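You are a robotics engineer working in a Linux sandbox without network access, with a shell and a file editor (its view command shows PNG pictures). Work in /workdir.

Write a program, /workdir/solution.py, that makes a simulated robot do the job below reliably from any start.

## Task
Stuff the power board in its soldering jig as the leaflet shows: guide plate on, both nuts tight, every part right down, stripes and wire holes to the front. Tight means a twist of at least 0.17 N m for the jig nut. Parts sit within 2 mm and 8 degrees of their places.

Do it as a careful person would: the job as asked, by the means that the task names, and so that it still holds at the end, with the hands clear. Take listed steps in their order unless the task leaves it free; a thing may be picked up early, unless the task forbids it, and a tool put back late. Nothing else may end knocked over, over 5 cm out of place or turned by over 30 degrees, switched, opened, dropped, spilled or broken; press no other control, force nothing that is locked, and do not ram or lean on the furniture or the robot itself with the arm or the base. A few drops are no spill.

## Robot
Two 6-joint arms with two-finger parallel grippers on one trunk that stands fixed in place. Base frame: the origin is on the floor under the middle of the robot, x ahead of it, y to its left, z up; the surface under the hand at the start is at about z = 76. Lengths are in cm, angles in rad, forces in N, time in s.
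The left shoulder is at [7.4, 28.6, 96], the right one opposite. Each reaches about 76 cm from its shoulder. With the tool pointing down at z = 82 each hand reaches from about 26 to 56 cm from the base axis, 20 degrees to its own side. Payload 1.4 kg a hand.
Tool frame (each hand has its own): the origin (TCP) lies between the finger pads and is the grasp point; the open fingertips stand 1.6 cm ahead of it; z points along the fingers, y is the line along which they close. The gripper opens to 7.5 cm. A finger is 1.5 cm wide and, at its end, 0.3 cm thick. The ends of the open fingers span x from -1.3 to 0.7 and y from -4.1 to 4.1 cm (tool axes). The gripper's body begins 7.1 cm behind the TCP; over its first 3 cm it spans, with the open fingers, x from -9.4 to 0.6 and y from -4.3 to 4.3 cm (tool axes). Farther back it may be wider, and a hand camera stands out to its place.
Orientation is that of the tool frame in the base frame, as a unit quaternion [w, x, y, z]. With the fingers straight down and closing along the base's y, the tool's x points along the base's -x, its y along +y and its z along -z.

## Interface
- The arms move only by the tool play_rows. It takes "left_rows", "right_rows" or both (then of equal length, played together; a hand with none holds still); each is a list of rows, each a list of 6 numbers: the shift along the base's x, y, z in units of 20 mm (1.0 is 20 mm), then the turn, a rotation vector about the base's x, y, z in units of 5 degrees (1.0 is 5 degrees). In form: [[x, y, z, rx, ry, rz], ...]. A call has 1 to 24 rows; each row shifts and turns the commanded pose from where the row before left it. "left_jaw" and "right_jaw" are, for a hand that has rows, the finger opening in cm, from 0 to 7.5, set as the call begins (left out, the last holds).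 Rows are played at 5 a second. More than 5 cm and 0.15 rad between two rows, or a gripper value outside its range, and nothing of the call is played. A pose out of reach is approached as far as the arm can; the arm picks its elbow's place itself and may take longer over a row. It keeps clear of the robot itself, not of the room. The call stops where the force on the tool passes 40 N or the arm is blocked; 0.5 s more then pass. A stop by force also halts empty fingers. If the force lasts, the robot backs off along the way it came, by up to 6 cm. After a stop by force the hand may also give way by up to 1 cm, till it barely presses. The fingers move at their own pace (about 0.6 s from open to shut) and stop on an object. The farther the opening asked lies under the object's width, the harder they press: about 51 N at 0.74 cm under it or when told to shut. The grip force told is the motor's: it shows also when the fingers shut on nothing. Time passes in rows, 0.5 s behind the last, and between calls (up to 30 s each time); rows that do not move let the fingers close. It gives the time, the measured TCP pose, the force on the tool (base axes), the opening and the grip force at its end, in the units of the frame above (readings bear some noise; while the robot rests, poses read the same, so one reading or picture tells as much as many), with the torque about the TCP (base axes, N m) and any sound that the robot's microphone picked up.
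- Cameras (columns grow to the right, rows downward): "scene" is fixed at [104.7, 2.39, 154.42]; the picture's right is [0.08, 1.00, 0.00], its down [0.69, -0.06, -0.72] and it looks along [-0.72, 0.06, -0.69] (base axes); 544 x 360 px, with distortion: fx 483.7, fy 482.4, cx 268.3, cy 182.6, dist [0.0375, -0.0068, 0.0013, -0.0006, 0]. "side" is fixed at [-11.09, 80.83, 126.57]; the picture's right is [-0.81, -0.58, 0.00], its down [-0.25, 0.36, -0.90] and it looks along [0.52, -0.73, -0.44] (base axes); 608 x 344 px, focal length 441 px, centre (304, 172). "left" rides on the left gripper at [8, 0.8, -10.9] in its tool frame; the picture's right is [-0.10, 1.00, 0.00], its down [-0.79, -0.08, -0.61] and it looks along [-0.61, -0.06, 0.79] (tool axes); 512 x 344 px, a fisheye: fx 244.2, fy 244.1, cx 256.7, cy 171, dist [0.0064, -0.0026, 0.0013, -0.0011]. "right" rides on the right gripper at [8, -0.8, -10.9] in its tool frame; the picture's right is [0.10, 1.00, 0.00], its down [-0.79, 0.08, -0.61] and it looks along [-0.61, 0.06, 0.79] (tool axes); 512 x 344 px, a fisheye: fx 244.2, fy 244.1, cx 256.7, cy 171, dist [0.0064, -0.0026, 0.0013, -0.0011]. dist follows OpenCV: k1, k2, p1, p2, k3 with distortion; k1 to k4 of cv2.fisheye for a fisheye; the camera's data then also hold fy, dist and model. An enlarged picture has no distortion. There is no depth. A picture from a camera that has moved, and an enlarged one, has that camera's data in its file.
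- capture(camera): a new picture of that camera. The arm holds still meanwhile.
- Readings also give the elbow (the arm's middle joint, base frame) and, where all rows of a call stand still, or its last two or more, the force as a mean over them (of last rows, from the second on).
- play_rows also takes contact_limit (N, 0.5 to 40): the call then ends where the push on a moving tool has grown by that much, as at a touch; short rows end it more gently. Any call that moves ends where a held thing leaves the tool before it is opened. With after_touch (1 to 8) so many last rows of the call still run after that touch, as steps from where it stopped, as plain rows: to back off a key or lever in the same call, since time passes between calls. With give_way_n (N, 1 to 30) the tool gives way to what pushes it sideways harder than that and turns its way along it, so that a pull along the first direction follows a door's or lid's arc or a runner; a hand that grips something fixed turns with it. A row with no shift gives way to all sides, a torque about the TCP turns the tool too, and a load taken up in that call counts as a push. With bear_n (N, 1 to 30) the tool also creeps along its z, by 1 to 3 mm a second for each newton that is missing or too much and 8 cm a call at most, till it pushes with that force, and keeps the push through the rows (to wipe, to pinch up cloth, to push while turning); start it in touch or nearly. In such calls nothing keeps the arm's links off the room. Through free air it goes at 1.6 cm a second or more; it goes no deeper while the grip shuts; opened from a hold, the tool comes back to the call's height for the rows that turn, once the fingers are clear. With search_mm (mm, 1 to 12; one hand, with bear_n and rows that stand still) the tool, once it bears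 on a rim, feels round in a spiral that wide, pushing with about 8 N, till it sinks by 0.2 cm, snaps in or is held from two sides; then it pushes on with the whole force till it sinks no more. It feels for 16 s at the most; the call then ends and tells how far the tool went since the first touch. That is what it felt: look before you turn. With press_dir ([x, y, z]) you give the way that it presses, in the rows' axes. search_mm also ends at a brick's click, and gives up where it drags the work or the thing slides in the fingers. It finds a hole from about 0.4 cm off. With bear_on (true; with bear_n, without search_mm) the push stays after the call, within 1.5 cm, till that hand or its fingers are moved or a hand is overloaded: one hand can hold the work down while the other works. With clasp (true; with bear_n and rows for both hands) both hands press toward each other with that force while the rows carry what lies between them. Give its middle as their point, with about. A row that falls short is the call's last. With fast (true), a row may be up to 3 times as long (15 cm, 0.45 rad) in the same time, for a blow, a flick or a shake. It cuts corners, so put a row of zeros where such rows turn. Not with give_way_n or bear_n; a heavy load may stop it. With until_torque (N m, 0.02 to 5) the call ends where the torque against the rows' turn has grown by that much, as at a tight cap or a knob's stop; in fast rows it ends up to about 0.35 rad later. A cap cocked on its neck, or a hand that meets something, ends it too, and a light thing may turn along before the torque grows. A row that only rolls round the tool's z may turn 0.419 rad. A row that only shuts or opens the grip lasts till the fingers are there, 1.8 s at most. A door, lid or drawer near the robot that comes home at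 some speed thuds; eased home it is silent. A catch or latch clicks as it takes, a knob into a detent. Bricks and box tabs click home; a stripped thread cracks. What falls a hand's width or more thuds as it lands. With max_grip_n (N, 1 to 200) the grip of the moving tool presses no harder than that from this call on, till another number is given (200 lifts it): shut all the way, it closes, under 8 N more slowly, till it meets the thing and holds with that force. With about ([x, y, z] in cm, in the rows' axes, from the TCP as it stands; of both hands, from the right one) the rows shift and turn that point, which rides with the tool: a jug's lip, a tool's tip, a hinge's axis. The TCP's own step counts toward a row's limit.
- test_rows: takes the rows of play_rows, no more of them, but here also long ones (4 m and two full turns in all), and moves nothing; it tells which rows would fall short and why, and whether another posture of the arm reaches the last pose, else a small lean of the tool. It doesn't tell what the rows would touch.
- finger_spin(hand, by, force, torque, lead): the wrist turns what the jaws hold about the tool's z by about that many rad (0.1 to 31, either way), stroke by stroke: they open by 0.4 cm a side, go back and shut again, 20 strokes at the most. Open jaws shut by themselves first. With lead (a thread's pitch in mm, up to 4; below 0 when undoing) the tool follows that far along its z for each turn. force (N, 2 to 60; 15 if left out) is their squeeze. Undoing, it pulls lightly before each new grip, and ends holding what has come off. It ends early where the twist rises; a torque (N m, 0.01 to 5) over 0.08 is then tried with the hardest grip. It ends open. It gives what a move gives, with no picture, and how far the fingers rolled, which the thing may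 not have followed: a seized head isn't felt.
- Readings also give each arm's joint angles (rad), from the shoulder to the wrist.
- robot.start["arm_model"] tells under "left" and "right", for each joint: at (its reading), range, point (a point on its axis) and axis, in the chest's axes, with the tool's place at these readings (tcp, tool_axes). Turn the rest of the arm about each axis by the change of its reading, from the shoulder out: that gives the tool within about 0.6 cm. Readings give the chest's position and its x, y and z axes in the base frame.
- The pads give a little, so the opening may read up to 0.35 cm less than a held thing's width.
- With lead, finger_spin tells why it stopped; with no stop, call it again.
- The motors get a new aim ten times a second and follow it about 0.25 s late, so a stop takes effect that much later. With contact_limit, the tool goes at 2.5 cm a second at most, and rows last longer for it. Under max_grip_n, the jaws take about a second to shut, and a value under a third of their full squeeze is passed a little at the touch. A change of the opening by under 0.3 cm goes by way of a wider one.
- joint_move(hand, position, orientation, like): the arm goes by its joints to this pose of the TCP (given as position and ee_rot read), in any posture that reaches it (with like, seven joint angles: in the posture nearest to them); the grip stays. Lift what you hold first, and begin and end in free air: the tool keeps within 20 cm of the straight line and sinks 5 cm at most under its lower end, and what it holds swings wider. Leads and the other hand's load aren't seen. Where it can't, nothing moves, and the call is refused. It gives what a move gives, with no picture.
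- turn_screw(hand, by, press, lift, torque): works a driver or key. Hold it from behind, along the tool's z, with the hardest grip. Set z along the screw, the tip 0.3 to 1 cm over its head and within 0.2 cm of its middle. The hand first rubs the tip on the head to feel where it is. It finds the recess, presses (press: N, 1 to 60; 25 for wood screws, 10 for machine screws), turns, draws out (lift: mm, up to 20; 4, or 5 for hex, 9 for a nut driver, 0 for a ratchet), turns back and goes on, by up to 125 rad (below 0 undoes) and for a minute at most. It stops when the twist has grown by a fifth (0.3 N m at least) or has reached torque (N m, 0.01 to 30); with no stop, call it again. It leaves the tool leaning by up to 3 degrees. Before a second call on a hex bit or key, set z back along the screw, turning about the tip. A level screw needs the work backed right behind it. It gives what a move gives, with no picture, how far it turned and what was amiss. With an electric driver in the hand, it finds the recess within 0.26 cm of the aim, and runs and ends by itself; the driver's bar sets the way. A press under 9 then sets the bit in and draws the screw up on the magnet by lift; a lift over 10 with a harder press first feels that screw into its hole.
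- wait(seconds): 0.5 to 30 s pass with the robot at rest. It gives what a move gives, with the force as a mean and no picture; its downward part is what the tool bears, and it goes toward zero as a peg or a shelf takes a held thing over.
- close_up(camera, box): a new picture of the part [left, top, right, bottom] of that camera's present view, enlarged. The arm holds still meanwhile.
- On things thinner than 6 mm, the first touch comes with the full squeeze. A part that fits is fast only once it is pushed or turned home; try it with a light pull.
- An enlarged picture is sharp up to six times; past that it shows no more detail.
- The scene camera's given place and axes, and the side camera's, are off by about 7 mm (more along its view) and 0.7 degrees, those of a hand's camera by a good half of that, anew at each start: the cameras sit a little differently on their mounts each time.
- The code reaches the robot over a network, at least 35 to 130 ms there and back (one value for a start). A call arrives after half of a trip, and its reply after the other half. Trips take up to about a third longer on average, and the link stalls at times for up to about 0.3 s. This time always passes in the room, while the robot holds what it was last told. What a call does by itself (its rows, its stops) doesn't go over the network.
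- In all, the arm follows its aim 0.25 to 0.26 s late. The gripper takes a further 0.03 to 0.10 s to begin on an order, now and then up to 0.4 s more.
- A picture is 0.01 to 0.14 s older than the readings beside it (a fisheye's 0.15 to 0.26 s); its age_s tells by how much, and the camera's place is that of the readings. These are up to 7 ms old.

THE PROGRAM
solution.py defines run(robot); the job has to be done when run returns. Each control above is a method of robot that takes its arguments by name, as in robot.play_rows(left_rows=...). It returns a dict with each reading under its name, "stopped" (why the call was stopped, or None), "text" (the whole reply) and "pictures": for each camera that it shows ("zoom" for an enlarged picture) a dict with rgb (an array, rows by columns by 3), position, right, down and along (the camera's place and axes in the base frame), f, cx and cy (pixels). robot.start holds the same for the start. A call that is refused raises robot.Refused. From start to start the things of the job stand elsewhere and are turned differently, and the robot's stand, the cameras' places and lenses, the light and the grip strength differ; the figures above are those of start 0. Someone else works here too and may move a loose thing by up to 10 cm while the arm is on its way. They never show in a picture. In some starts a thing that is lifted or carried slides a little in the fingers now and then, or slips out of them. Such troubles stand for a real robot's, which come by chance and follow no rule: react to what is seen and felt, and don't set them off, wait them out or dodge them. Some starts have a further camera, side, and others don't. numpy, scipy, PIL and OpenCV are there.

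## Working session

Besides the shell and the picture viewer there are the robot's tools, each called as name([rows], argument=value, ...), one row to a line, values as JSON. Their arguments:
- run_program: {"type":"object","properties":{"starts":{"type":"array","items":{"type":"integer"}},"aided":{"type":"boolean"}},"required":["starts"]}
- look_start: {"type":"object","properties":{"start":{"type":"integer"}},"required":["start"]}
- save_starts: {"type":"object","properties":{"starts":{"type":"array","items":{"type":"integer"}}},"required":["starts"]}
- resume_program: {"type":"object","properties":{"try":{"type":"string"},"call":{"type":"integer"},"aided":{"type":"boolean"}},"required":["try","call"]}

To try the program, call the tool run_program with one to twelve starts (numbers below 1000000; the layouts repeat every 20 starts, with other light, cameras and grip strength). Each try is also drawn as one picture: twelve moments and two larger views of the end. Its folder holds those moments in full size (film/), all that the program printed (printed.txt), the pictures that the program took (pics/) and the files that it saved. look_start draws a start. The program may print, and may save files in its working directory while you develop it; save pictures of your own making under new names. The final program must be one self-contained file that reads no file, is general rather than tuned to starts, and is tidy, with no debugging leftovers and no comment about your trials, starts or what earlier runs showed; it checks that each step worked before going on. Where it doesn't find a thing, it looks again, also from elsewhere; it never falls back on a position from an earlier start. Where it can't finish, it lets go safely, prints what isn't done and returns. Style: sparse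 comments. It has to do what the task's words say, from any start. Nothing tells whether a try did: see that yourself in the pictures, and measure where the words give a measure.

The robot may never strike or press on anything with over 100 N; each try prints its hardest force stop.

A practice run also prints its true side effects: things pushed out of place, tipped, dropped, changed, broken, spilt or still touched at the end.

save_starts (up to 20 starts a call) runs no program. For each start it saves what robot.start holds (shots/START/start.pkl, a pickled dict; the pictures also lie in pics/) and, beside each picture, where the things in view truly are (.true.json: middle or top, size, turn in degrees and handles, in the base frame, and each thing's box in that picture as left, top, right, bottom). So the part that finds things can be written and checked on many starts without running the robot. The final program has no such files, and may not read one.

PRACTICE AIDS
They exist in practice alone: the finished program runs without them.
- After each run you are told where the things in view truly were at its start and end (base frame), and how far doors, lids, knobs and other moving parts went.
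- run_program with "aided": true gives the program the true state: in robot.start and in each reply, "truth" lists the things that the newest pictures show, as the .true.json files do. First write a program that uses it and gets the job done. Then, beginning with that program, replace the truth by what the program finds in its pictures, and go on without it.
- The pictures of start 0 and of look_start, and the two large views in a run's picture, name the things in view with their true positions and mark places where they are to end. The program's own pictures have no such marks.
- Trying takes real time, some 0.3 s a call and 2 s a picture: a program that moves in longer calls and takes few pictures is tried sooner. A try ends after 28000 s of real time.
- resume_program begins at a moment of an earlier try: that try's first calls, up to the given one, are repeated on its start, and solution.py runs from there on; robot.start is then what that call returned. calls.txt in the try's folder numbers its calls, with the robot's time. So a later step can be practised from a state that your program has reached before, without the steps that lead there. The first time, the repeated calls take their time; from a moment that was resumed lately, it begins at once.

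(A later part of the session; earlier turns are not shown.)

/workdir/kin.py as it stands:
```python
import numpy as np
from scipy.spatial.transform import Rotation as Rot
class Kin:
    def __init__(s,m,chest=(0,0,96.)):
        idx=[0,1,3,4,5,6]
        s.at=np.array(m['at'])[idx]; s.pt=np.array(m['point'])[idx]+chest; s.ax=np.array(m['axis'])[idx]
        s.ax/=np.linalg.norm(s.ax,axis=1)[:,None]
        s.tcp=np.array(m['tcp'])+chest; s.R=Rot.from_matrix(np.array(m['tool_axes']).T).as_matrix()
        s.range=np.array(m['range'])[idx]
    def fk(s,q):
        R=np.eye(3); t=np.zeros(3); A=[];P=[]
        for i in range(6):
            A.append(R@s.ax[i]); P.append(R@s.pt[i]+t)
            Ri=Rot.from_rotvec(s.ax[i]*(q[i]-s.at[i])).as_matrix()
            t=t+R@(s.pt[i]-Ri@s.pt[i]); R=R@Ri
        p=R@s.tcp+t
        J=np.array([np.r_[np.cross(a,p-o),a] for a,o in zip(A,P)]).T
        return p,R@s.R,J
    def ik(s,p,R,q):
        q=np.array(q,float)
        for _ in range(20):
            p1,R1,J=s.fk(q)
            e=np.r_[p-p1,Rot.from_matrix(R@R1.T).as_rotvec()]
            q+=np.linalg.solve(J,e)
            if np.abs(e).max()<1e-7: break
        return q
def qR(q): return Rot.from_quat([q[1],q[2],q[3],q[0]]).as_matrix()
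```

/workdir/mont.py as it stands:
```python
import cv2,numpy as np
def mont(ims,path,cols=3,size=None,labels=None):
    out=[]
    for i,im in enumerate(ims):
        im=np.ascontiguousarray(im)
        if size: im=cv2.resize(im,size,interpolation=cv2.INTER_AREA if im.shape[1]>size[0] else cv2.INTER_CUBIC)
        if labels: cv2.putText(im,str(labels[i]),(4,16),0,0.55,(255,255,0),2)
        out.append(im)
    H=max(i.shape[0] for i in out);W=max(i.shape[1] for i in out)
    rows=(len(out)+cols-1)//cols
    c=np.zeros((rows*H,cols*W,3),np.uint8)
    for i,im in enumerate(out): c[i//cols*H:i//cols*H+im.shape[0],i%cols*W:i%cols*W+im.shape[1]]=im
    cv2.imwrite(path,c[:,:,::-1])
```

View /workdir/v/a.png

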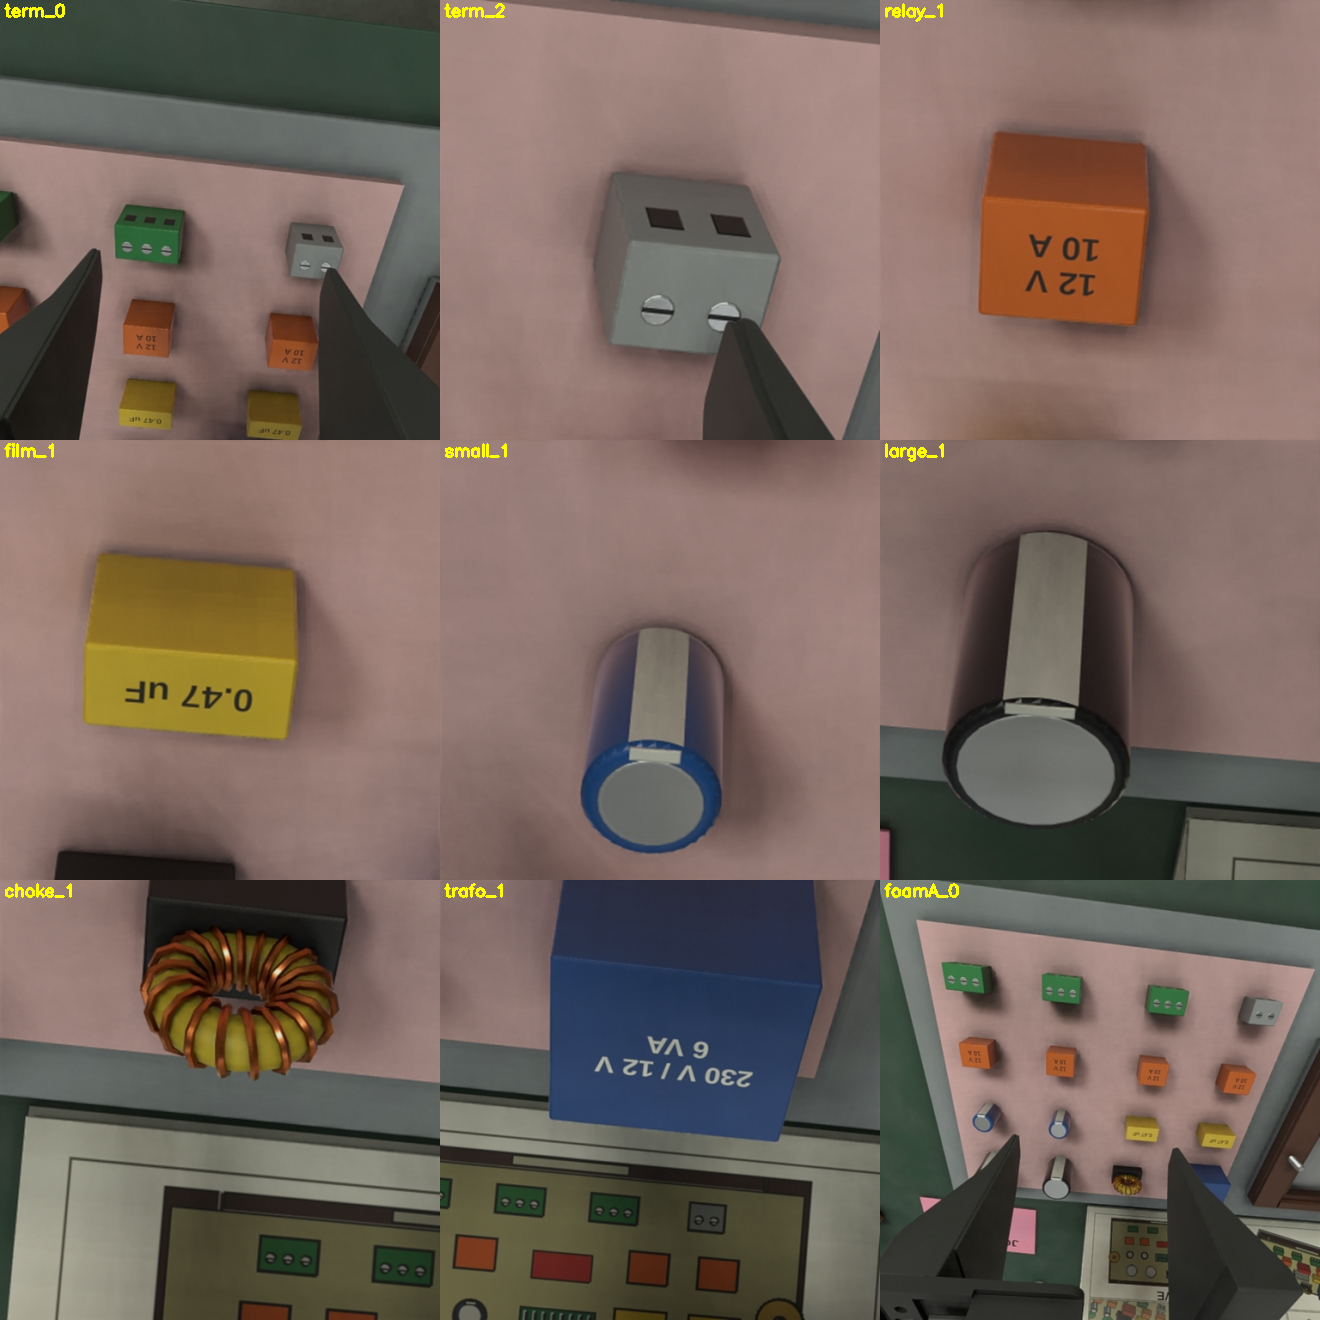

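```bash
cd /workdir; cat > vis0.py <<'EOF'
import numpy as np, cv2, pickle
from scipy.spatial.transform import Rotation as Rot
from scipy.optimize import least_squares
from mont import mont
np.set_printoptions(linewidth=200,suppress=True,precision=3)
def T_(R=np.eye(3),p=(0,0,0)):
    T=np.eye(4);T[:3,:3]=R;T[:3,3]=p;return T
def dT(v): return T_(Rot.from_rotvec(v[3:]).as_matrix(),v[:3])
def Rz(a): return Rot.from_euler('z',a,degrees=True).as_matrix()
inv=np.linalg.inv
def camT(p):
    return T_(Rot.from_matrix(np.c_[p['right'],p['down'],p['along']]).as_matrix(),p['position'])
def proj(p,T,X):
    Y=X@T[:3,:3].T+T[:3,3]
    return Y[:,:2]/Y[:,2:]*p['f']+[p['cx'],p['cy']]
def load(path):
    log=pickle.load(open(path,'rb'))
    return dict((n,dict(r['pictures']['zoom'],hand=h,read=a)) for n,h,a,r in log if 'zoom' in r['pictures'])
def seg(a,b,n):
    a=np.array(a,float);b=np.array(b,float)
    t=np.linspace(0.1,0.9,n)[:,None]
    return a+(b-a)*t, np.tile((b-a)/np.linalg.norm(b-a),(n,1))
def rect(cx,cy,w,h,z,n=6,m=None):
    c=[(cx-w/2,cy-h/2,z),(cx+w/2,cy-h/2,z),(cx+w/2,cy+h/2,z),(cx-w/2,cy+h/2,z)]
    return [seg(c[i],c[(i+1)%4],n if i%2==0 or m is None else m) for i in range(4)]
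def circ(cx,cy,r,z,n=20):
    a=np.arange(n)*2*np.pi/n
    return [(np.c_[cx+r*np.cos(a),cy+r*np.sin(a),a*0+z],np.c_[-np.sin(a),np.cos(a),a*0])]
def cat(L): return np.vstack([l[0] for l in L]),np.vstack([l[1] for l in L])
def search(p,T,X,D,r,sign=0,thr=2.0):
    img=p.setdefault('sm',cv2.GaussianBlur(p['rgb'].astype(np.float32),(0,0),0.7))
    u=proj(p,T,X); t=proj(p,T,X+D*0.01)-u; t/=np.linalg.norm(t,axis=1)[:,None]
    n=np.c_[-t[:,1],t[:,0]]
    s=np.arange(-r-1,r+1.01,0.5)
    prof=0
    for k in (-2,-1,0,1,2):
        q=(u[:,None]+n[:,None]*s[None,:,None]+t[:,None]*k).astype(np.float32)
        prof=prof+cv2.remap(img,q[...,0],q[...,1],cv2.INTER_LINEAR,borderMode=cv2.BORDER_REPLICATE)/5
    g=prof[:,2:]-prof[:,:-2]
    m=np.linalg.norm(g,axis=2)
    if sign: m=m*(np.sign(g.sum(2))==sign)
    s=s[1:-1]
    i=np.argmax((m*np.exp(-0.5*(s/r)**2))[:,1:-1],axis=1)+1
    k=np.arange(len(i))
    for _ in range(2): i=np.clip(i+np.where(m[k,i+1]>m[k,i],1,np.where(m[k,i-1]>m[k,i],-1,0)),1,len(s)-2)
    a,b,c=m[k,i-1],m[k,i],m[k,i+1]
    d=s[i]+0.5*np.clip(0.5*(a-c)/np.minimum(a-2*b+c,-1e-6),-1,1)
    H,W=img.shape[:2]
    ok=(b>thr)&(u[:,0]>3)&(u[:,0]<W-4)&(u[:,1]>3)&(u[:,1]<H-4)
    return u+n*d[:,None],n,ok
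def bundle(views,Ts,model,par,free,radii=(8,4,2,2),sign=0,fixpose=False,verbose=True,thr=2.0):
    par=dict(par); Ts=list(Ts)
    for r in radii:
        obs=[]
        for p,T in zip(views,Ts):
            X,D,*v=model(par,inv(T)[:3,3])
            q,n,ok=search(p,T,X,D,r,sign,thr)
            if v: ok&=v[0]
            if 'mask' in p:
                qi=np.clip(q.round().astype(int),0,np.array(p['mask'].shape[::-1])-1); ok&=~p['mask'][qi[:,1],qi[:,0]]
            obs.append((q,n,ok))
        def res(x):
            pp=dict(par); pp.update({k:par[k]+x[i] for i,k in enumerate(free)})
            out=[]
            for j,(p,T,(q,n,ok)) in enumerate(zip(views,Ts,obs)):
                TT=T if fixpose else T@dT(x[len(free)+6*j:][:6])
                X=model(pp,inv(T)[:3,3])[0]
                out.append(((proj(p,TT,X)-q)*n).sum(1)[ok])
            out.append(x*0.3)
            return np.concatenate(out)
        s=least_squares(res,np.zeros(len(free)+(0 if fixpose else 6*len(views))),loss='cauchy',f_scale=max(0.4,r/4),max_nfev=15)
        x=s.x; par.update({k:par[k]+x[i] for i,k in enumerate(free)})
        if not fixpose: Ts=[T@dT(x[len(free)+6*j:][:6]) for j,T in enumerate(Ts)]
        if verbose: print('r',r,'n',len(s.fun),'med',np.median(np.abs(s.fun)).round(3),'inl',(np.abs(s.fun)<1).mean().round(2))
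    return Ts,par
def draw(p,T,X,scale=1,col=(255,0,255),im=None):
    if im is None: im=cv2.resize(p['rgb'],None,fx=scale,fy=scale,interpolation=cv2.INTER_CUBIC)
    for u in (proj(p,T,X)+0.5)*scale-0.5:
        if np.abs(u).max()<5000: cv2.circle(im,(int(u[0]*16),int(u[1]*16)),16,col,-1,cv2.LINE_AA,4)
    return im
def rectify(p,T,z,x0,x1,y0,y1,s):
    xs,ys=np.meshgrid(np.arange(x0,x1,1/s),np.arange(y1,y0,-1/s))
    u=proj(p,T,np.c_[xs.ravel(),ys.ravel(),xs.ravel()*0+z]).astype(np.float32).reshape(*xs.shape,2)
    return cv2.remap(p['rgb'],u[...,0],u[...,1],cv2.INTER_CUBIC)
def pnp(p,T,X,U):
    s=least_squares(lambda x:np.r_[(proj(p,T@dT(x),np.array(X,float))-U).ravel(),x[:3]*0.05,x[3:]*2],np.zeros(6))
    return T@dT(s.x)
def err(p,T,Tw):
    C=camT(p); Ct=Tw@inv(T)
    return np.r_[Ct[:3,3]-C[:3,3],np.degrees(Rot.from_matrix(Ct[:3,:3]@C[:3,:3].T).as_rotvec())]
EOF
cat > m1.py <<'EOF'
from vis0 import *
Z=load('runs/006_start0/log.pkl')
Tw=T_(p=(45.2,45.5,78.2))
p=Z['plateB_0']
T=inv(camT(p))@Tw
T=pnp(p,T,[(-12.2,-6.7,0),(-12.2,6.7,0),(12.2,-6.7,0)],np.array([(81,117),(426,59),(208,488)]))
print(err(p,T,Tw))
model=lambda par,c:cat(rect(0,0,24.4,13.4,0,30,20))
Ts,_=bundle([p],[T],model,{},[])
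T=Ts[0];print(err(p,T,Tw))
im=rectify(p,T,0,-13,13,-7.5,7.5,40)
pickle.dump(T,open('T_plateB.pkl','wb'))
g=im.astype(float); m=(g[...,0]+g[...,1]>230)&(g[...,1]-g[...,2]>22)
n,l,st,c=cv2.connectedComponentsWithStats((~m).astype(np.uint8))
for s in st[1:]:
    if s[4]>200: print(round(-13+(s[0]+s[2]/2-0.5)/40,2),round(7.5-(s[1]+s[3]/2-0.5)/40,2),s[2]/40,s[3]/40,round(s[4]/s[2]/s[3],2))
mont([im],'v/a.png',cols=1)
EOF
python3 m1.py
```

```text
[ 0.31   1.335 -0.181 -3.756  0.748 -2.822]
r 8 n 94 med 0.113 inl 0.93
r 4 n 94 med 0.052 inl 0.93
r 2 n 92 med 0.044 inl 0.95
r 2 n 92 med 0.045 inl 0.95
[ 0.082  0.414 -0.16  -1.115  0.079 -2.469]
-0.01 0.01 26.0 15.0 0.25
-7.2 4.0 4.325 3.625 0.99
1.61 -0.46 7.65 5.2 0.64
11.38 1.79 0.675 0.65 0.79
4.39 1.0 1.7 1.675 0.79
7.77 0.99 1.725 1.7 0.76
-7.99 0.6 2.7 1.325 1.0
-4.2 0.6 2.725 1.325 0.98
-11.39 0.0 0.65 0.675 0.79
-7.99 -2.19 2.1 1.7 1.0
-4.4 -2.2 2.125 1.725 0.97
7.98 -2.2 2.075 1.725 0.97
-7.19 -5.09 1.9 1.5 0.98
-2.41 -5.09 2.5 1.5 0.98
2.39 -5.09 2.5 1.5 0.98
7.18 -5.09 2.475 1.5 0.98
```

View /workdir/v/a.png

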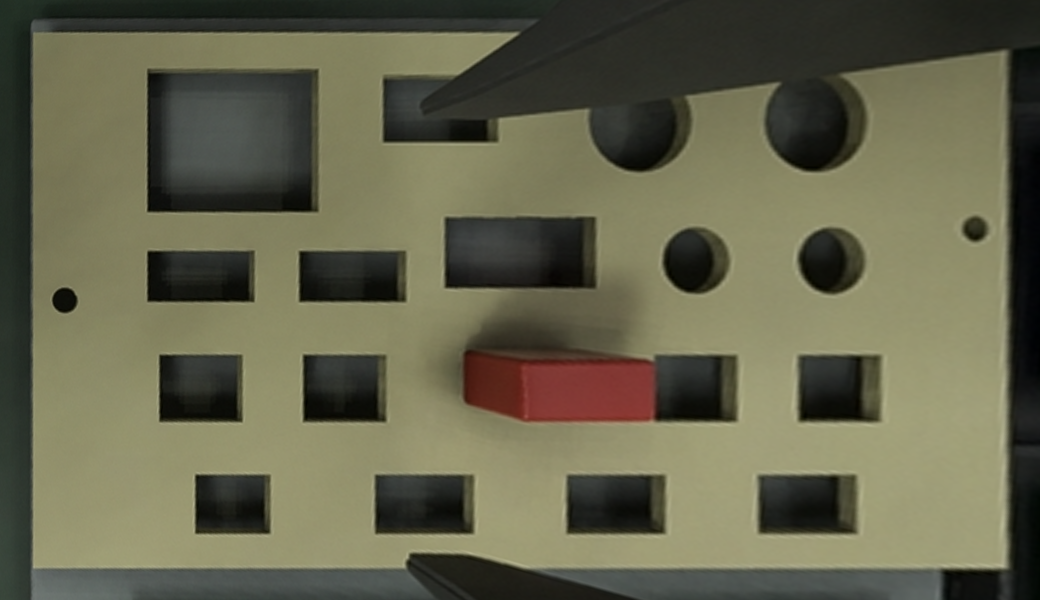

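```bash
cd /workdir; cat > m2.py <<'EOF'
from vis0 import *
Z=load('runs/006_start0/log.pkl')
Tw=T_(p=(45.2,45.5,78.2))
Wn={'tr':(-7.2,4,4.3,3.6),'ch':(-2.0,4.8,2.9,1.7),'f1':(-8,.6,2.7,1.3),'f2':(-4.2,.6,2.7,1.3),'hs':(0,1.2,3.8,1.8),
'r1':(-8,-2.2,2.1,1.7),'r2':(-4.4,-2.2,2.1,1.7),'r3':(4.4,-2.2,2.1,1.7),'r4':(8,-2.2,2.1,1.7),'t1':(-7.2,-5.1,1.9,1.5),'t2':(-2.4,-5.1,2.5,1.5),'t3':(2.4,-5.1,2.5,1.5),'t4':(7.2,-5.1,2.5,1.5)}
Cn={'L1':(3,4.5,2.6),'L2':(7.4,4.5,2.6),'s1':(4.4,1,1.7),'s2':(7.8,1,1.7),'h1':(-11.4,0,.66),'h2':(11.4,1.8,.66)}
par={}
for k,v in {**Wn,**Cn}.items():
    for i,x in enumerate(v): par[k+str(i)]=x
def model(par,c):
    L=rect(0,0,24.4,13.4,0,30,20)
    for k in Wn: L+=rect(*[par[k+str(i)] for i in range(4)],0,5)
    for k in Cn: L+=circ(par[k+'0'],par[k+'1'],par[k+'2']/2,0)
    return cat(L)
names=['plateA_0','plateB_0','plateB_1','plateB_2','plateC_0','plateC_1','plateC_2']
V=[Z[n] for n in names]
E=inv(pickle.load(open('T_plateB.pkl','rb')))
corr=inv(camT(Z['plateB_0']))@Tw@E   # read cam -> true cam
Ts=[]
def coarse(p,T,model,par):
    best=None
    rng=np.random.default_rng(0)
    for i in range(12):
        T0=T@dT(rng.normal(size=6)*[.4,.4,.2,.01,.01,.02]*(i>0))
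        T1,_=bundle([p],[T0],model,par,[],radii=(16,10,6,3,2),verbose=False)
        X,D=model(par,inv(T1[0])[:3,3])[:2]; q,n,ok=search(p,T1[0],X,D,2)
        sc=(ok&(np.abs(((proj(p,T1[0],X)-q)*n).sum(1))<0.5)).sum()
        if best is None or sc>best[0]: best=(sc,T1[0])
    print('coarse',best[0]); return best[1]
if __name__=='__main__':
    last={}
    for n,p in zip(names,V):
        T=last.get(n[:-2]); 
        if T is None: T=coarse(p,inv(camT(p)@corr)@Tw,model,par)
        last[n[:-2]]=T; Ts.append(T)
    Ts,par=bundle(V,Ts,model,par,list(par),radii=(5,3,2,2))
    for k,v in {**Wn,**Cn}.items(): print(k,np.array([par[k+str(i)] for i in range(len(v))]))
    for n,p,T in zip(names,V,Ts): print(n,err(p,T,Tw))
    def m2(par,c):
        L=[]
        for k in Wn:
            x,y,w,h=[par[k+str(i)] for i in range(4)]
            L.append(seg((x+w/2,y-h/2,-par['t']),(x+w/2,y+h/2,-par['t']),5))
        return cat(L)
    par['t']=0.35
    print(bundle(V[:4],Ts[:4],m2,par,['t'],radii=(4,2,2),fixpose=True,sign=0)[1]['t'])
    def m3(par,c):
        return cat(rect(par['x'],par['y'],par['w'],par['h'],par['z'],8))
    for z in (2.0,2.2,2.3):
        print(bundle(V,Ts,m3,dict(x=0,y=-2.2,w=3,h=1.3,z=z),list('xywhz'),radii=(8,5,3,2),fixpose=True,verbose=False)[1])
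    pickle.dump(dict(zip(names,Ts)),open('T_plate.pkl','wb'))
    mont([draw(p,T,model(par,0)[0]) for p,T in zip(V,Ts)][3:],'v/a.png',cols=2)
EOF
time python3 m2.py
```

```text
coarse 370
coarse 397
coarse 376
r 5 n 2121 med 0.083 inl 0.98
r 3 n 2115 med 0.076 inl 0.98
r 2 n 2107 med 0.072 inl 0.99
r 2 n 2107 med 0.072 inl 0.99
tr [-7.196  3.999  4.279  3.579]
ch [-2.     4.795  2.878  1.676]
f1 [-7.996  0.602  2.678  1.275]
f2 [-4.2    0.603  2.678  1.275]
hs [-0.004  1.2    3.784  1.782]
r1 [-7.995 -2.197  2.077  1.679]
r2 [-4.399 -2.196  2.079  1.68 ]
r3 [ 4.397 -2.196  2.075  1.678]
r4 [ 7.993 -2.196  2.079  1.675]
t1 [-7.197 -5.095  1.878  1.48 ]
t2 [-2.401 -5.095  2.478  1.48 ]
t3 [ 2.396 -5.096  2.479  1.479]
t4 [ 7.193 -5.095  2.478  1.476]
L1 [2.996 4.496 2.561]
L2 [7.394 4.496 2.56 ]
s1 [4.396 1.001 1.666]
s2 [7.794 1.002 1.665]
h1 [-11.396   0.001   0.626]
h2 [11.375  1.793  0.603]
plateA_0 [ 0.02   0.466 -0.183 -0.895  0.073 -2.5  ]
plateB_0 [ 0.064  0.414 -0.165 -1.117  0.037 -2.462]
plateB_1 [ 0.09   0.404 -0.166 -1.045  0.067 -2.474]
plateB_2 [ 0.076  0.421 -0.183 -1.097 -0.005 -2.483]
plateC_0 [ 0.457  0.14  -0.305 -1.041  0.26  -2.049]
plateC_1 [ 0.475  0.152 -0.31  -1.053  0.3   -2.1  ]
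plateC_2 [ 0.477  0.152 -0.308 -1.074  0.277 -2.147]
r 4 n 185 med 0.804 inl 0.52
r 2 n 186 med 0.104 inl 0.88
r 2 n 186 med 0.089 inl 0.9
0.3949752820138414
{'x': np.float64(0.01523528854247605), 'y': np.float64(-1.9481158127885108), 'w': np.float64(2.930322052273707), 'h': np.float64(1.2490862641195537), 'z': np.float64(2.1255248096050763)}
{'x': np.float64(0.015165239703720048), 'y': np.float64(-1.9479493837760689), 'w': np.float64(2.930185500594807), 'h': np.float64(1.2491355620069262), 'z': np.float64(2.1256565540289563)}
{'x': np.float64(0.015239610879489732), 'y': np.float64(-1.9480113581400458), 'w': np.float64(2.9300892003323065), 'h': np.float64(1.2491368957701225), 'z': np.float64(2.1255960730314807)}
real	2m6.041s
user	2m1.186s
sys	0m0.920s
```

```bash
cd /workdir; cat > m3.py <<'EOF'
from vis0 import *
Z=load('runs/006_start0/log.pkl')
Tw=T_(p=(45.2,30.5,77.8))
p=Z['boardB_0']
T=inv(camT(p))@Tw
T=pnp(p,T,[(-10,-6.5,0),(-10,6.5,0),(10,-6.5,0)],np.array([(610-512,689-512),(910-512,635-512),(718-512,978-512)]))
model=lambda par,c:cat(rect(0,0,20,13,0,30,20))
Ts,_=bundle([p],[T],model,{},[])
T=Ts[0];print(err(p,T,Tw))
im=rectify(p,T,0,-10.5,10.5,-7,7,50)
pickle.dump(T,open('T_boardB.pkl','wb'))
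g=cv2.GaussianBlur(im.astype(np.float32)[...,1],(0,0),1)
k=np.zeros((41,41),np.float32); yy,xx=np.mgrid[-20:21,-20:21]; r=np.hypot(xx,yy)
k[r<5]=-1/(r<5).sum(); k[(r>7.5)&(r<10.5)]=1/((r>7.5)&(r<10.5)).sum()
s=cv2.filter2D(g,-1,k)
ys,xs=np.nonzero((s==cv2.dilate(s,np.ones((15,15))))&(s>40))
for x,y in zip(xs,ys): print((round(-10.5+x/50,2),round(7-y/50,2),int(s[y,x])),end=' ')
mont([im],'v/a.png',cols=1)
EOF
python3 m3.py | sed 's/np.float64//g'
```

```text
r 8 n 95 med 0.506 inl 0.8
r 4 n 95 med 0.351 inl 0.79
r 2 n 92 med 0.191 inl 0.76
r 2 n 92 med 0.16 inl 0.79
[ 0.868  0.93   0.047 -1.502  2.646 -3.528]
((-8.12), (5.32), 139) ((-6.16), (5.26), 92) ((-2.94), (5.14), 135) ((2.68), (4.82), 65) ((6.8), (4.7), 79) ((-2.96), (4.34), 133) ((-1.22), (4.3), 117) ((2.68), (3.84), 93) ((6.8), (3.74), 85) ((2.52), (3.56), 42) ((2.88), (3.56), 40) ((-1.38), (2.9), 41) ((-8.16), (2.82), 143) ((-6.18), (2.78), 103) ((-3.84), (1.7), 48) ((-5.16), (1.5), 57) ((4.0), (1.26), 99) ((7.16), (1.2), 93) ((-8.98), (0.68), 141) ((-7.0), (0.64), 136) ((-5.22), (0.62), 128) ((-3.26), (0.6), 124) ((4.0), (0.5), 113) ((7.16), (0.46), 105) ((3.54), (0.38), 49) ((-8.84), (-1.52), 43) ((-7.18), (-1.54), 45) ((-5.28), (-1.56), 43) ((-3.66), (-1.56), 42) ((-8.6), (-1.74), 141) ((-7.42), (-1.76), 143) ((-5.04), (-1.78), 131) ((-3.88), (-1.78), 126) ((3.42), (-1.86), 109) ((4.56), (-1.86), 109) ((6.8), (-1.88), 102) ((7.9), (-1.88), 92) ((-8.62), (-2.56), 146) ((-7.42), (-2.56), 142) ((-5.06), (-2.58), 133) ((-3.88), (-2.58), 129) ((3.42), (-2.64), 114) ((4.56), (-2.64), 109) ((6.8), (-2.66), 97) ((7.9), (-2.66), 95) ((-8.86), (-2.78), 41) ((-7.2), (-2.82), 46) ((-5.28), (-2.82), 43) ((-3.66), (-2.82), 43) ((3.52), (-3.24), 40) ((0.12), (-3.82), 41) ((-0.84), (-3.98), 44) ((-0.26), (-4.02), 42) ((-0.56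), (-4.1), 52) ((-7.66), (-5.08), 143) ((-6.86), (-5.08), 138) ((-3.24), (-5.1), 140) ((-2.54), (-5.1), 138) ((-1.82), (-5.1), 129) ((1.38), (-5.1), 115) ((2.08), (-5.1), 108) ((2.78), (-5.1), 113) ((5.94), (-5.1), 91) ((6.6), (-5.1), 87) ((7.28), (-5.1), 80) ((-2.74), (-6.22), 41) 
```

View /workdir/v/a.png

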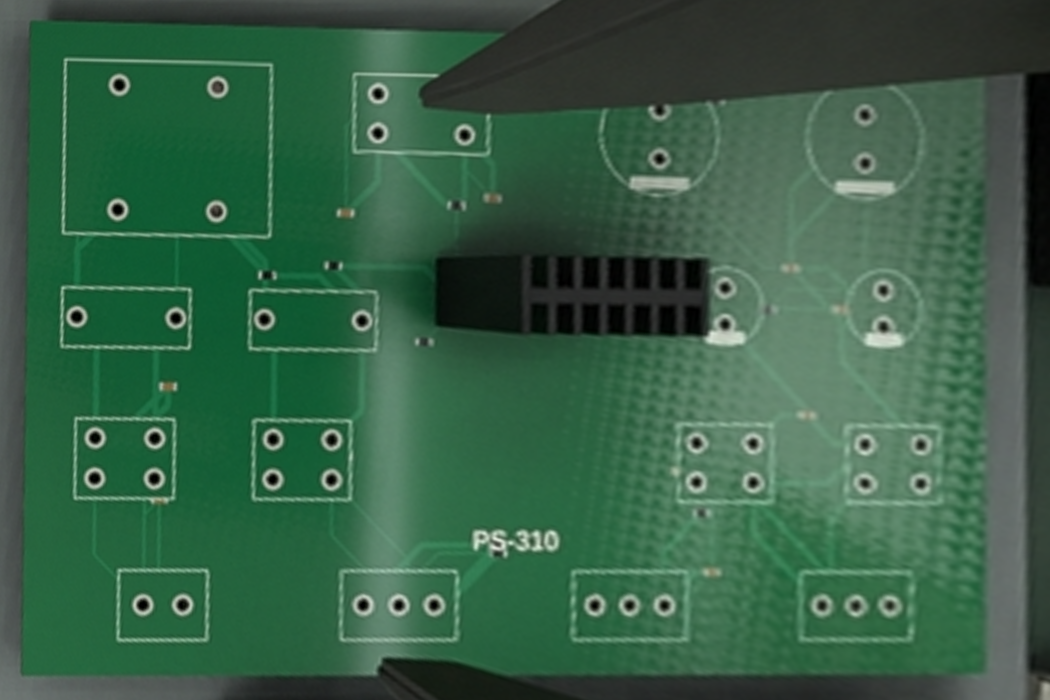

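```bash
cd /workdir; cat > m4.py <<'EOF'
from vis0 import *
Z=load('runs/006_start0/log.pkl')
Tw=T_(p=(45.2,30.5,77.8))
par=dict(tx=1.0,ty=1.25,cx=.9,cy=.4,Ly=.5,sy=.375,fx=1.0,rx=.6,ry=.4,t2=.4,t3=.75,r=0.13)
def pads(a):
    P=[]
    for s in (-1,1):
        for t in (-1,1):
            P+=[(-7.2+s*a['tx'],4+t*a['ty']),(-2+s*a['cx'],4.8+t*a['cy'])]
            P+=[(x+s*a['rx'],-2.2+t*a['ry']) for x in (-8,-4.4,4.4,8)]
        P+=[(x,4.5+s*a['Ly']) for x in (3,7.4)]+[(x,1+s*a['sy']) for x in (4.4,7.8)]+[(x+s*a['fx'],.6) for x in (-8,-4.2)]
        P+=[(-7.2+s*a['t2'],-5.1)]+[(x+s*a['t3'],-5.1) for x in (-2.4,2.4,7.2)]
    P+=[(x,-5.1) for x in (-2.4,2.4,7.2)]
    return np.array(P)
an=np.arange(8)*np.pi/4; cs=np.c_[np.cos(an),np.sin(an),an*0]; tn=np.c_[-np.sin(an),np.cos(an),an*0]
def model(a,c):
    P=pads(a); P=np.c_[P,P[:,0]*0]
    return (P[:,None]+cs*a['r']).reshape(-1,3),np.tile(tn,(len(P),1))
p=Z['boardB_0']; T0=pickle.load(open('T_boardB.pkl','rb'))
A=np.array([(-8.12,5.32),(-8.16,2.82),(-7.66,-5.08),(7.28,-5.1),(7.9,-2.66),(6.8,4.7),(-3.26,.6)]); B=np.array([(-8.2,5.25),(-8.2,2.75),(-7.6,-5.1),(7.95,-5.1),(8.6,-2.6),(7.4,5.0),(-3.2,.6)])
T=pnp(p,T0,np.c_[B,B[:,0]*0],proj(p,T0,np.c_[A,A[:,0]*0]))
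print(err(p,T,Tw))
corr=inv(camT(p))@Tw@inv(T)
names=['boardB_0','boardB_1','boardA_0','boardC_0','boardC_1','boardC_2']; V=[Z[n] for n in names]
def align(p,T):
    g=cv2.GaussianBlur(p['rgb'][...,0].astype(np.float32),(0,0),1.0)
    ring=cv2.GaussianBlur(g,(0,0),3)-cv2.GaussianBlur(g,(0,0),6)
    P=pads(par);P=np.c_[P,P[:,0]*0];best=(-1e9,)
    for a in np.arange(-.04,.041,.01):
      for dz in (-.4,0,.4):
        for dx in np.arange(-1,1.01,.1):
          for dy in np.arange(-1,1.01,.1):
            TT=T@dT(np.array([dx,dy,dz,0,0,a]));u=proj(p,TT,P).round().astype(int);u=u[(u>=0).all(1)&(u<512).all(1)]
            s=ring[u[:,1],u[:,0]].sum()
            if s>best[0]:best=(s,TT)
    return best[1]
Ts=[];last={}
for n,p in zip(names,V):
    T=last.get(n[:-2])
    if T is None: T=align(p,inv(camT(p)@corr)@Tw)
    T=bundle([p],[T],model,par,[],radii=(3,2,2),sign=-1,verbose=False,thr=12)[0][0]
    last[n[:-2]]=T;Ts.append(T)
Ts,par=bundle(V,Ts,model,par,list(par),radii=(2,2,1.5),sign=-1,thr=12)
print({k:round(float(v),3) for k,v in par.items()})
for n,p,T in zip(names,V,Ts): print(n,err(p,T,Tw))
f=lambda d:{k:round(float(v),3) for k,v in d.items()}
print(f(bundle(V,Ts,lambda a,c:cat(rect(a['x'],a['y'],a['w'],a['h'],0,30)),dict(x=0,y=0,w=20,h=13),list('xywh'),radii=(4,2),fixpose=True)[1]))
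m3=lambda a,c:cat(rect(a['x'],a['y'],a['w'],a['h'],a['z'],8))
h=bundle(V,Ts,m3,dict(x=0,y=1.2,w=3.4,h=1.4,z=2.6),list('xywhz'),radii=(6,4,2),fixpose=True)[1];print(f(h))
pickle.dump(dict(zip(names,Ts)),open('T_board.pkl','wb'))
mont([draw(p,T,np.vstack([model(par,0)[0],m3(h,0)[0],cat(rect(0,0,20,13,0,30))[0]])) for p,T in zip(V,Ts)][1:5],'v/a.png',cols=2)
EOF
time python3 m4.py
```

```text
[ 0.042  0.537 -0.186 -0.677  0.198 -2.599]
r 2 n 1405 med 0.66 inl 0.61
r 2 n 1511 med 0.499 inl 0.72
r 1.5 n 1444 med 0.444 inl 0.76
{'tx': 0.991, 'ty': 1.252, 'cx': 0.902, 'cy': 0.402, 'Ly': 0.5, 'sy': 0.359, 'fx': 0.994, 'rx': 0.602, 'ry': 0.401, 't2': 0.399, 't3': 0.729, 'r': 0.06}
boardB_0 [ 0.063  0.125 -0.191  0.112 -0.065 -2.223]
boardB_1 [ 0.079 -0.003 -0.135  0.307  0.058 -1.933]
boardA_0 [ 0.16   0.376 -0.166 -0.412 -0.086 -2.75 ]
boardC_0 [ 0.702  0.105 -0.323 -0.328  0.47  -2.394]
boardC_1 [ 0.478  0.824 -0.948 -2.469  0.476 -1.976]
boardC_2 [-2.159 -1.718  0.477  5.086 -6.09  -0.323]
r 4 n 404 med 0.883 inl 0.55
r 2 n 399 med 0.785 inl 0.65
{'x': 0.158, 'y': -0.034, 'w': 20.044, 'h': 13.08}
r 6 n 149 med 0.716 inl 0.59
r 4 n 145 med 0.784 inl 0.57
r 2 n 139 med 0.434 inl 0.67
{'x': 0.11, 'y': 1.106, 'w': 3.288, 'h': 1.392, 'z': 2.574}
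real	0m13.058s
user	0m17.088s
sys	0m0.223s
```

View /workdir/v/a.png

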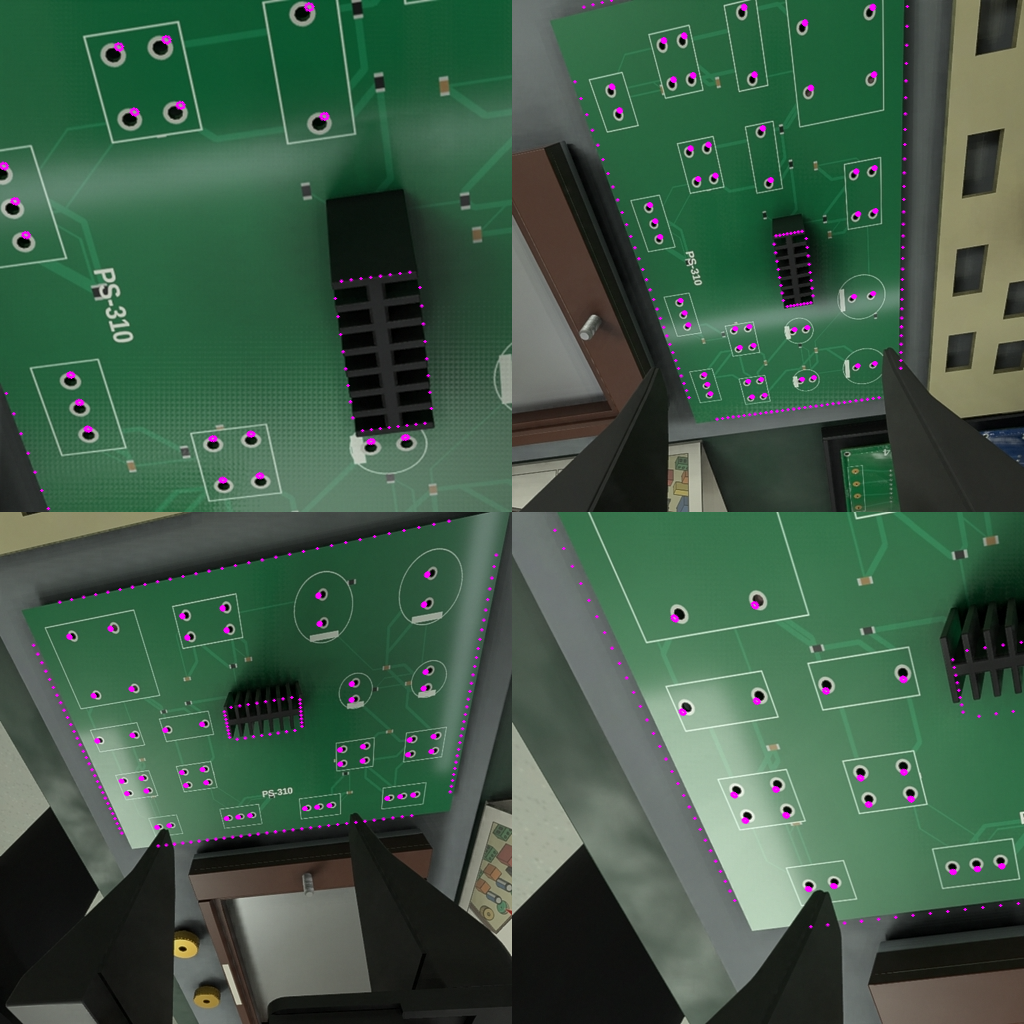

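```bash
cd /workdir; (cat kin.py; cat <<'EOF'
import pickle
DOWN = np.diag([-1.,1,-1])
def run(robot):
    st = {'r':robot.start}
    log=[]
    h='right'
    K=Kin(robot.start['arm_model'][h])
    r=robot.start
    cmd=[np.array(r[h+'_position']),qR(r[h+'_ee_rot'])]
    def play(qs,tag):
        rows=[]
        for q in qs:
            p,R,_=K.fk(q)
            rows.append(list((p-cmd[0])/2)+list(np.degrees(Rot.from_matrix(R@cmd[1].T).as_rotvec())/5))
            cmd[:]=[p,R]
        r=robot.play_rows(right_rows=rows)
        log.append((tag,np.array(qs),{k:v for k,v in r.items() if k not in('pictures','truth','text')}))
    q0=K.ik(np.array([43,-18,85.]),DOWN,K.at)
    play([K.at+(q0-K.at)*t for t in np.linspace(0,1,12)[1:]],'go')
    D=np.array([12,34,26,18,17,18])*1e-3
    def centre():
        play([q0+D*a*(-1)**(i//2) for i,a in enumerate(np.linspace(2.0,0.7,22))]+[q0,q0],'centre')
    for j in range(6):
        centre()
        e=np.eye(6)[j]
        A=D[j]*1000
        for s in list(np.arange(A*.4,A+22,1.5))+list(np.arange(-A*.4+22,-A-4,-1.5)):
            play([q0+e*s*1e-3],'ramp%d'%j)
    for j in range(4):
        e=np.eye(6)[j]
        for n in (1,2):
            centre()
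            for sg in (1,-1):
                for a in np.linspace(0.7,2.2,10):
                    play([q0+e*sg*a*D[j]]*n+[q0],'pulse%d_%d'%(j,n))
    pickle.dump((robot.start['arm_model'],q0,log),open('log.pkl','wb'))
EOF
) > solution.py
```

```text
(no output)
```

run_program(starts=[0], aided=true)

```text
start 0: the program crashed; ended at 3 s after 2 calls; force stops 0; side effects: none; picture: runs/007_start0/film.png
truly, at the start (base frame, cm): bare power board middle [45.2, 30.5, 79.0], turned 0.0 degrees; guide plate middle [45.2, 45.5, 78.9], turned 0.0 degrees; transformer middle [52.4, -8.4, 78.8], turned -90.0 degrees; ring choke middle [52.4, -15.2, 78.9], turned -90.0 degrees; large capacitor middle [52.4, -21.6, 79.0], turned -90.0 degrees; large capacitor middle [52.4, -27.6, 79.0], turned -90.0 degrees; small capacitor middle [47.2, -21.6, 78.5], turned -90.0 degrees; small capacitor middle [47.2, -27.6, 78.5], turned -90.0 degrees; film capacitor middle [47.0, -8.4, 78.3], turned -90.0 degrees; film capacitor middle [47.0, -14.8, 78.3], turned -90.0 degrees; relay middle [42.2, -8.4, 78.3], turned -90.0 degrees; relay middle [42.2, -14.8, 78.3], turned -90.0 degrees; relay middle [42.2, -21.6, 78.3], turned -90.0 degrees; relay middle [42.2, -27.6, 78.3], turned -90.0 degrees; three-way terminal middle [37.6, -14.8, 78.3], turned -90.0 degrees; three-way terminal middle [37.6, -21.6, 78.3], turned -90.0 degrees
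truly, at the end (base frame, cm): bare power board middle [45.2, 30.5, 79.0], turned 0.0 degrees; guide plate middle [45.2, 45.5, 78.9], turned 0.0 degrees; transformer middle [52.4, -8.4, 78.8], turned -90.0 degrees; ring choke middle [52.4, -15.2, 78.9], turned -90.0 degrees; large capacitor middle [52.4, -21.6, 79.0], turned -90.0 degrees; large capacitor middle [52.4, -27.6, 79.0], turned -90.0 degrees; small capacitor middle [47.2, -21.6, 78.5], turned -90.0 degrees; small capacitor middle [47.2, -27.6, 78.5], turned -90.0 degrees; film capacitor middle [47.0, -8.4, 78.3], turned -90.0 degrees; film capacitor middle [47.0, -14.8, 78.3], turned -90.0 degrees; relay middle [42.2, -8.4, 78.3], turned -90.0 degrees; relay middle [42.2, -14.8, 78.3], turned -90.0 degrees; relay middle [42.2, -21.6, 78.3], turned -90.0 degrees; relay middle [42.2, -27.6, 78.3], turned -90.0 degrees; three-way terminal middle [37.6, -14.8, 78.3], turned -90.0 degrees; three-way terminal middle [37.6, -21.6, 78.3], turned -90.0 degrees
Traceback (most recent call last):
  File "solution.py", line 51, in run
    centre()
    ~~~~~~^^
  File "solution.py", line 49, in centre
    play([q0+D*a*(-1)**(i//2) for i,a in enumerate(np.linspace(2.0,0.7,22))]+[q0,q0],'centre')
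    ~~~~^^^^^^^^^^^^^^^^^^^^^^^^^^^^^^^^^^^^^^^^^^^^^^^^^^^^^^^^^^^^^^^^^^^^^^^^^^^^^^^^^^^^^^
  File "solution.py", line 43, in play
    r=robot.play_rows(right_rows=rows)
Refused: row 1 steps farther than a row can; nothing moved
```

```bash
cd /workdir; sed -i 's/play(\[q0+D\*a\*(-1)\*\*(i\/\/2) for i,a in enumerate(np.linspace(2.0,0.7,22))\]/play([q0+D*[1,1,-1,-1,1,1]*a*[.5,1,1,-.5,-1,-1][i%6] for i,a in enumerate(np.linspace(1.8,0.8,22))]/' solution.py; grep -n "centre')" solution.py
```

```text
49:        play([q0+D*[1,1,-1,-1,1,1]*a*[.5,1,1,-.5,-1,-1][i%6] for i,a in enumerate(np.linspace(1.8,0.8,22))]+[q0,q0],'centre')
```

run_program(starts=[0], aided=true)

```text
start 0: the program ran to its end; ended at 506 s after 473 calls; force stops 0; side effects: none; picture: runs/008_start0/film.png
truly, at the start (base frame, cm): bare power board middle [45.2, 30.5, 79.0], turned 0.0 degrees; guide plate middle [45.2, 45.5, 78.9], turned 0.0 degrees; transformer middle [52.4, -8.4, 78.8], turned -90.0 degrees; ring choke middle [52.4, -15.2, 78.9], turned -90.0 degrees; large capacitor middle [52.4, -21.6, 79.0], turned -90.0 degrees; large capacitor middle [52.4, -27.6, 79.0], turned -90.0 degrees; small capacitor middle [47.2, -21.6, 78.5], turned -90.0 degrees; small capacitor middle [47.2, -27.6, 78.5], turned -90.0 degrees; film capacitor middle [47.0, -8.4, 78.3], turned -90.0 degrees; film capacitor middle [47.0, -14.8, 78.3], turned -90.0 degrees; relay middle [42.2, -8.4, 78.3], turned -90.0 degrees; relay middle [42.2, -14.8, 78.3], turned -90.0 degrees; relay middle [42.2, -21.6, 78.3], turned -90.0 degrees; relay middle [42.2, -27.6, 78.3], turned -90.0 degrees; three-way terminal middle [37.6, -14.8, 78.3], turned -90.0 degrees; three-way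 terminal middle [37.6, -21.6, 78.3], turned -90.0 degrees
truly, at the end (base frame, cm): bare power board middle [45.2, 30.5, 79.0], turned 0.0 degrees; guide plate middle [45.2, 45.5, 78.9], turned 0.0 degrees; transformer middle [52.4, -8.4, 78.8], turned -90.0 degrees; ring choke middle [52.4, -15.2, 78.9], turned -90.0 degrees; large capacitor middle [52.4, -21.6, 79.0], turned -90.0 degrees; large capacitor middle [52.4, -27.6, 79.0], turned -90.0 degrees; small capacitor middle [47.2, -21.6, 78.5], turned -90.0 degrees; small capacitor middle [47.2, -27.6, 78.5], turned -90.0 degrees; film capacitor middle [47.0, -8.4, 78.3], turned -90.0 degrees; film capacitor middle [47.0, -14.8, 78.3], turned -90.0 degrees; relay middle [42.2, -8.4, 78.3], turned -90.0 degrees; relay middle [42.2, -14.8, 78.3], turned -90.0 degrees; relay middle [42.2, -21.6, 78.3], turned -90.0 degrees; relay middle [42.2, -27.6, 78.3], turned -90.0 degrees; three-way terminal middle [37.6, -14.8, 78.3], turned -90.0 degrees; three-way terminal middle [37.6, -21.6, 78.3], turned -90.0 degrees
```

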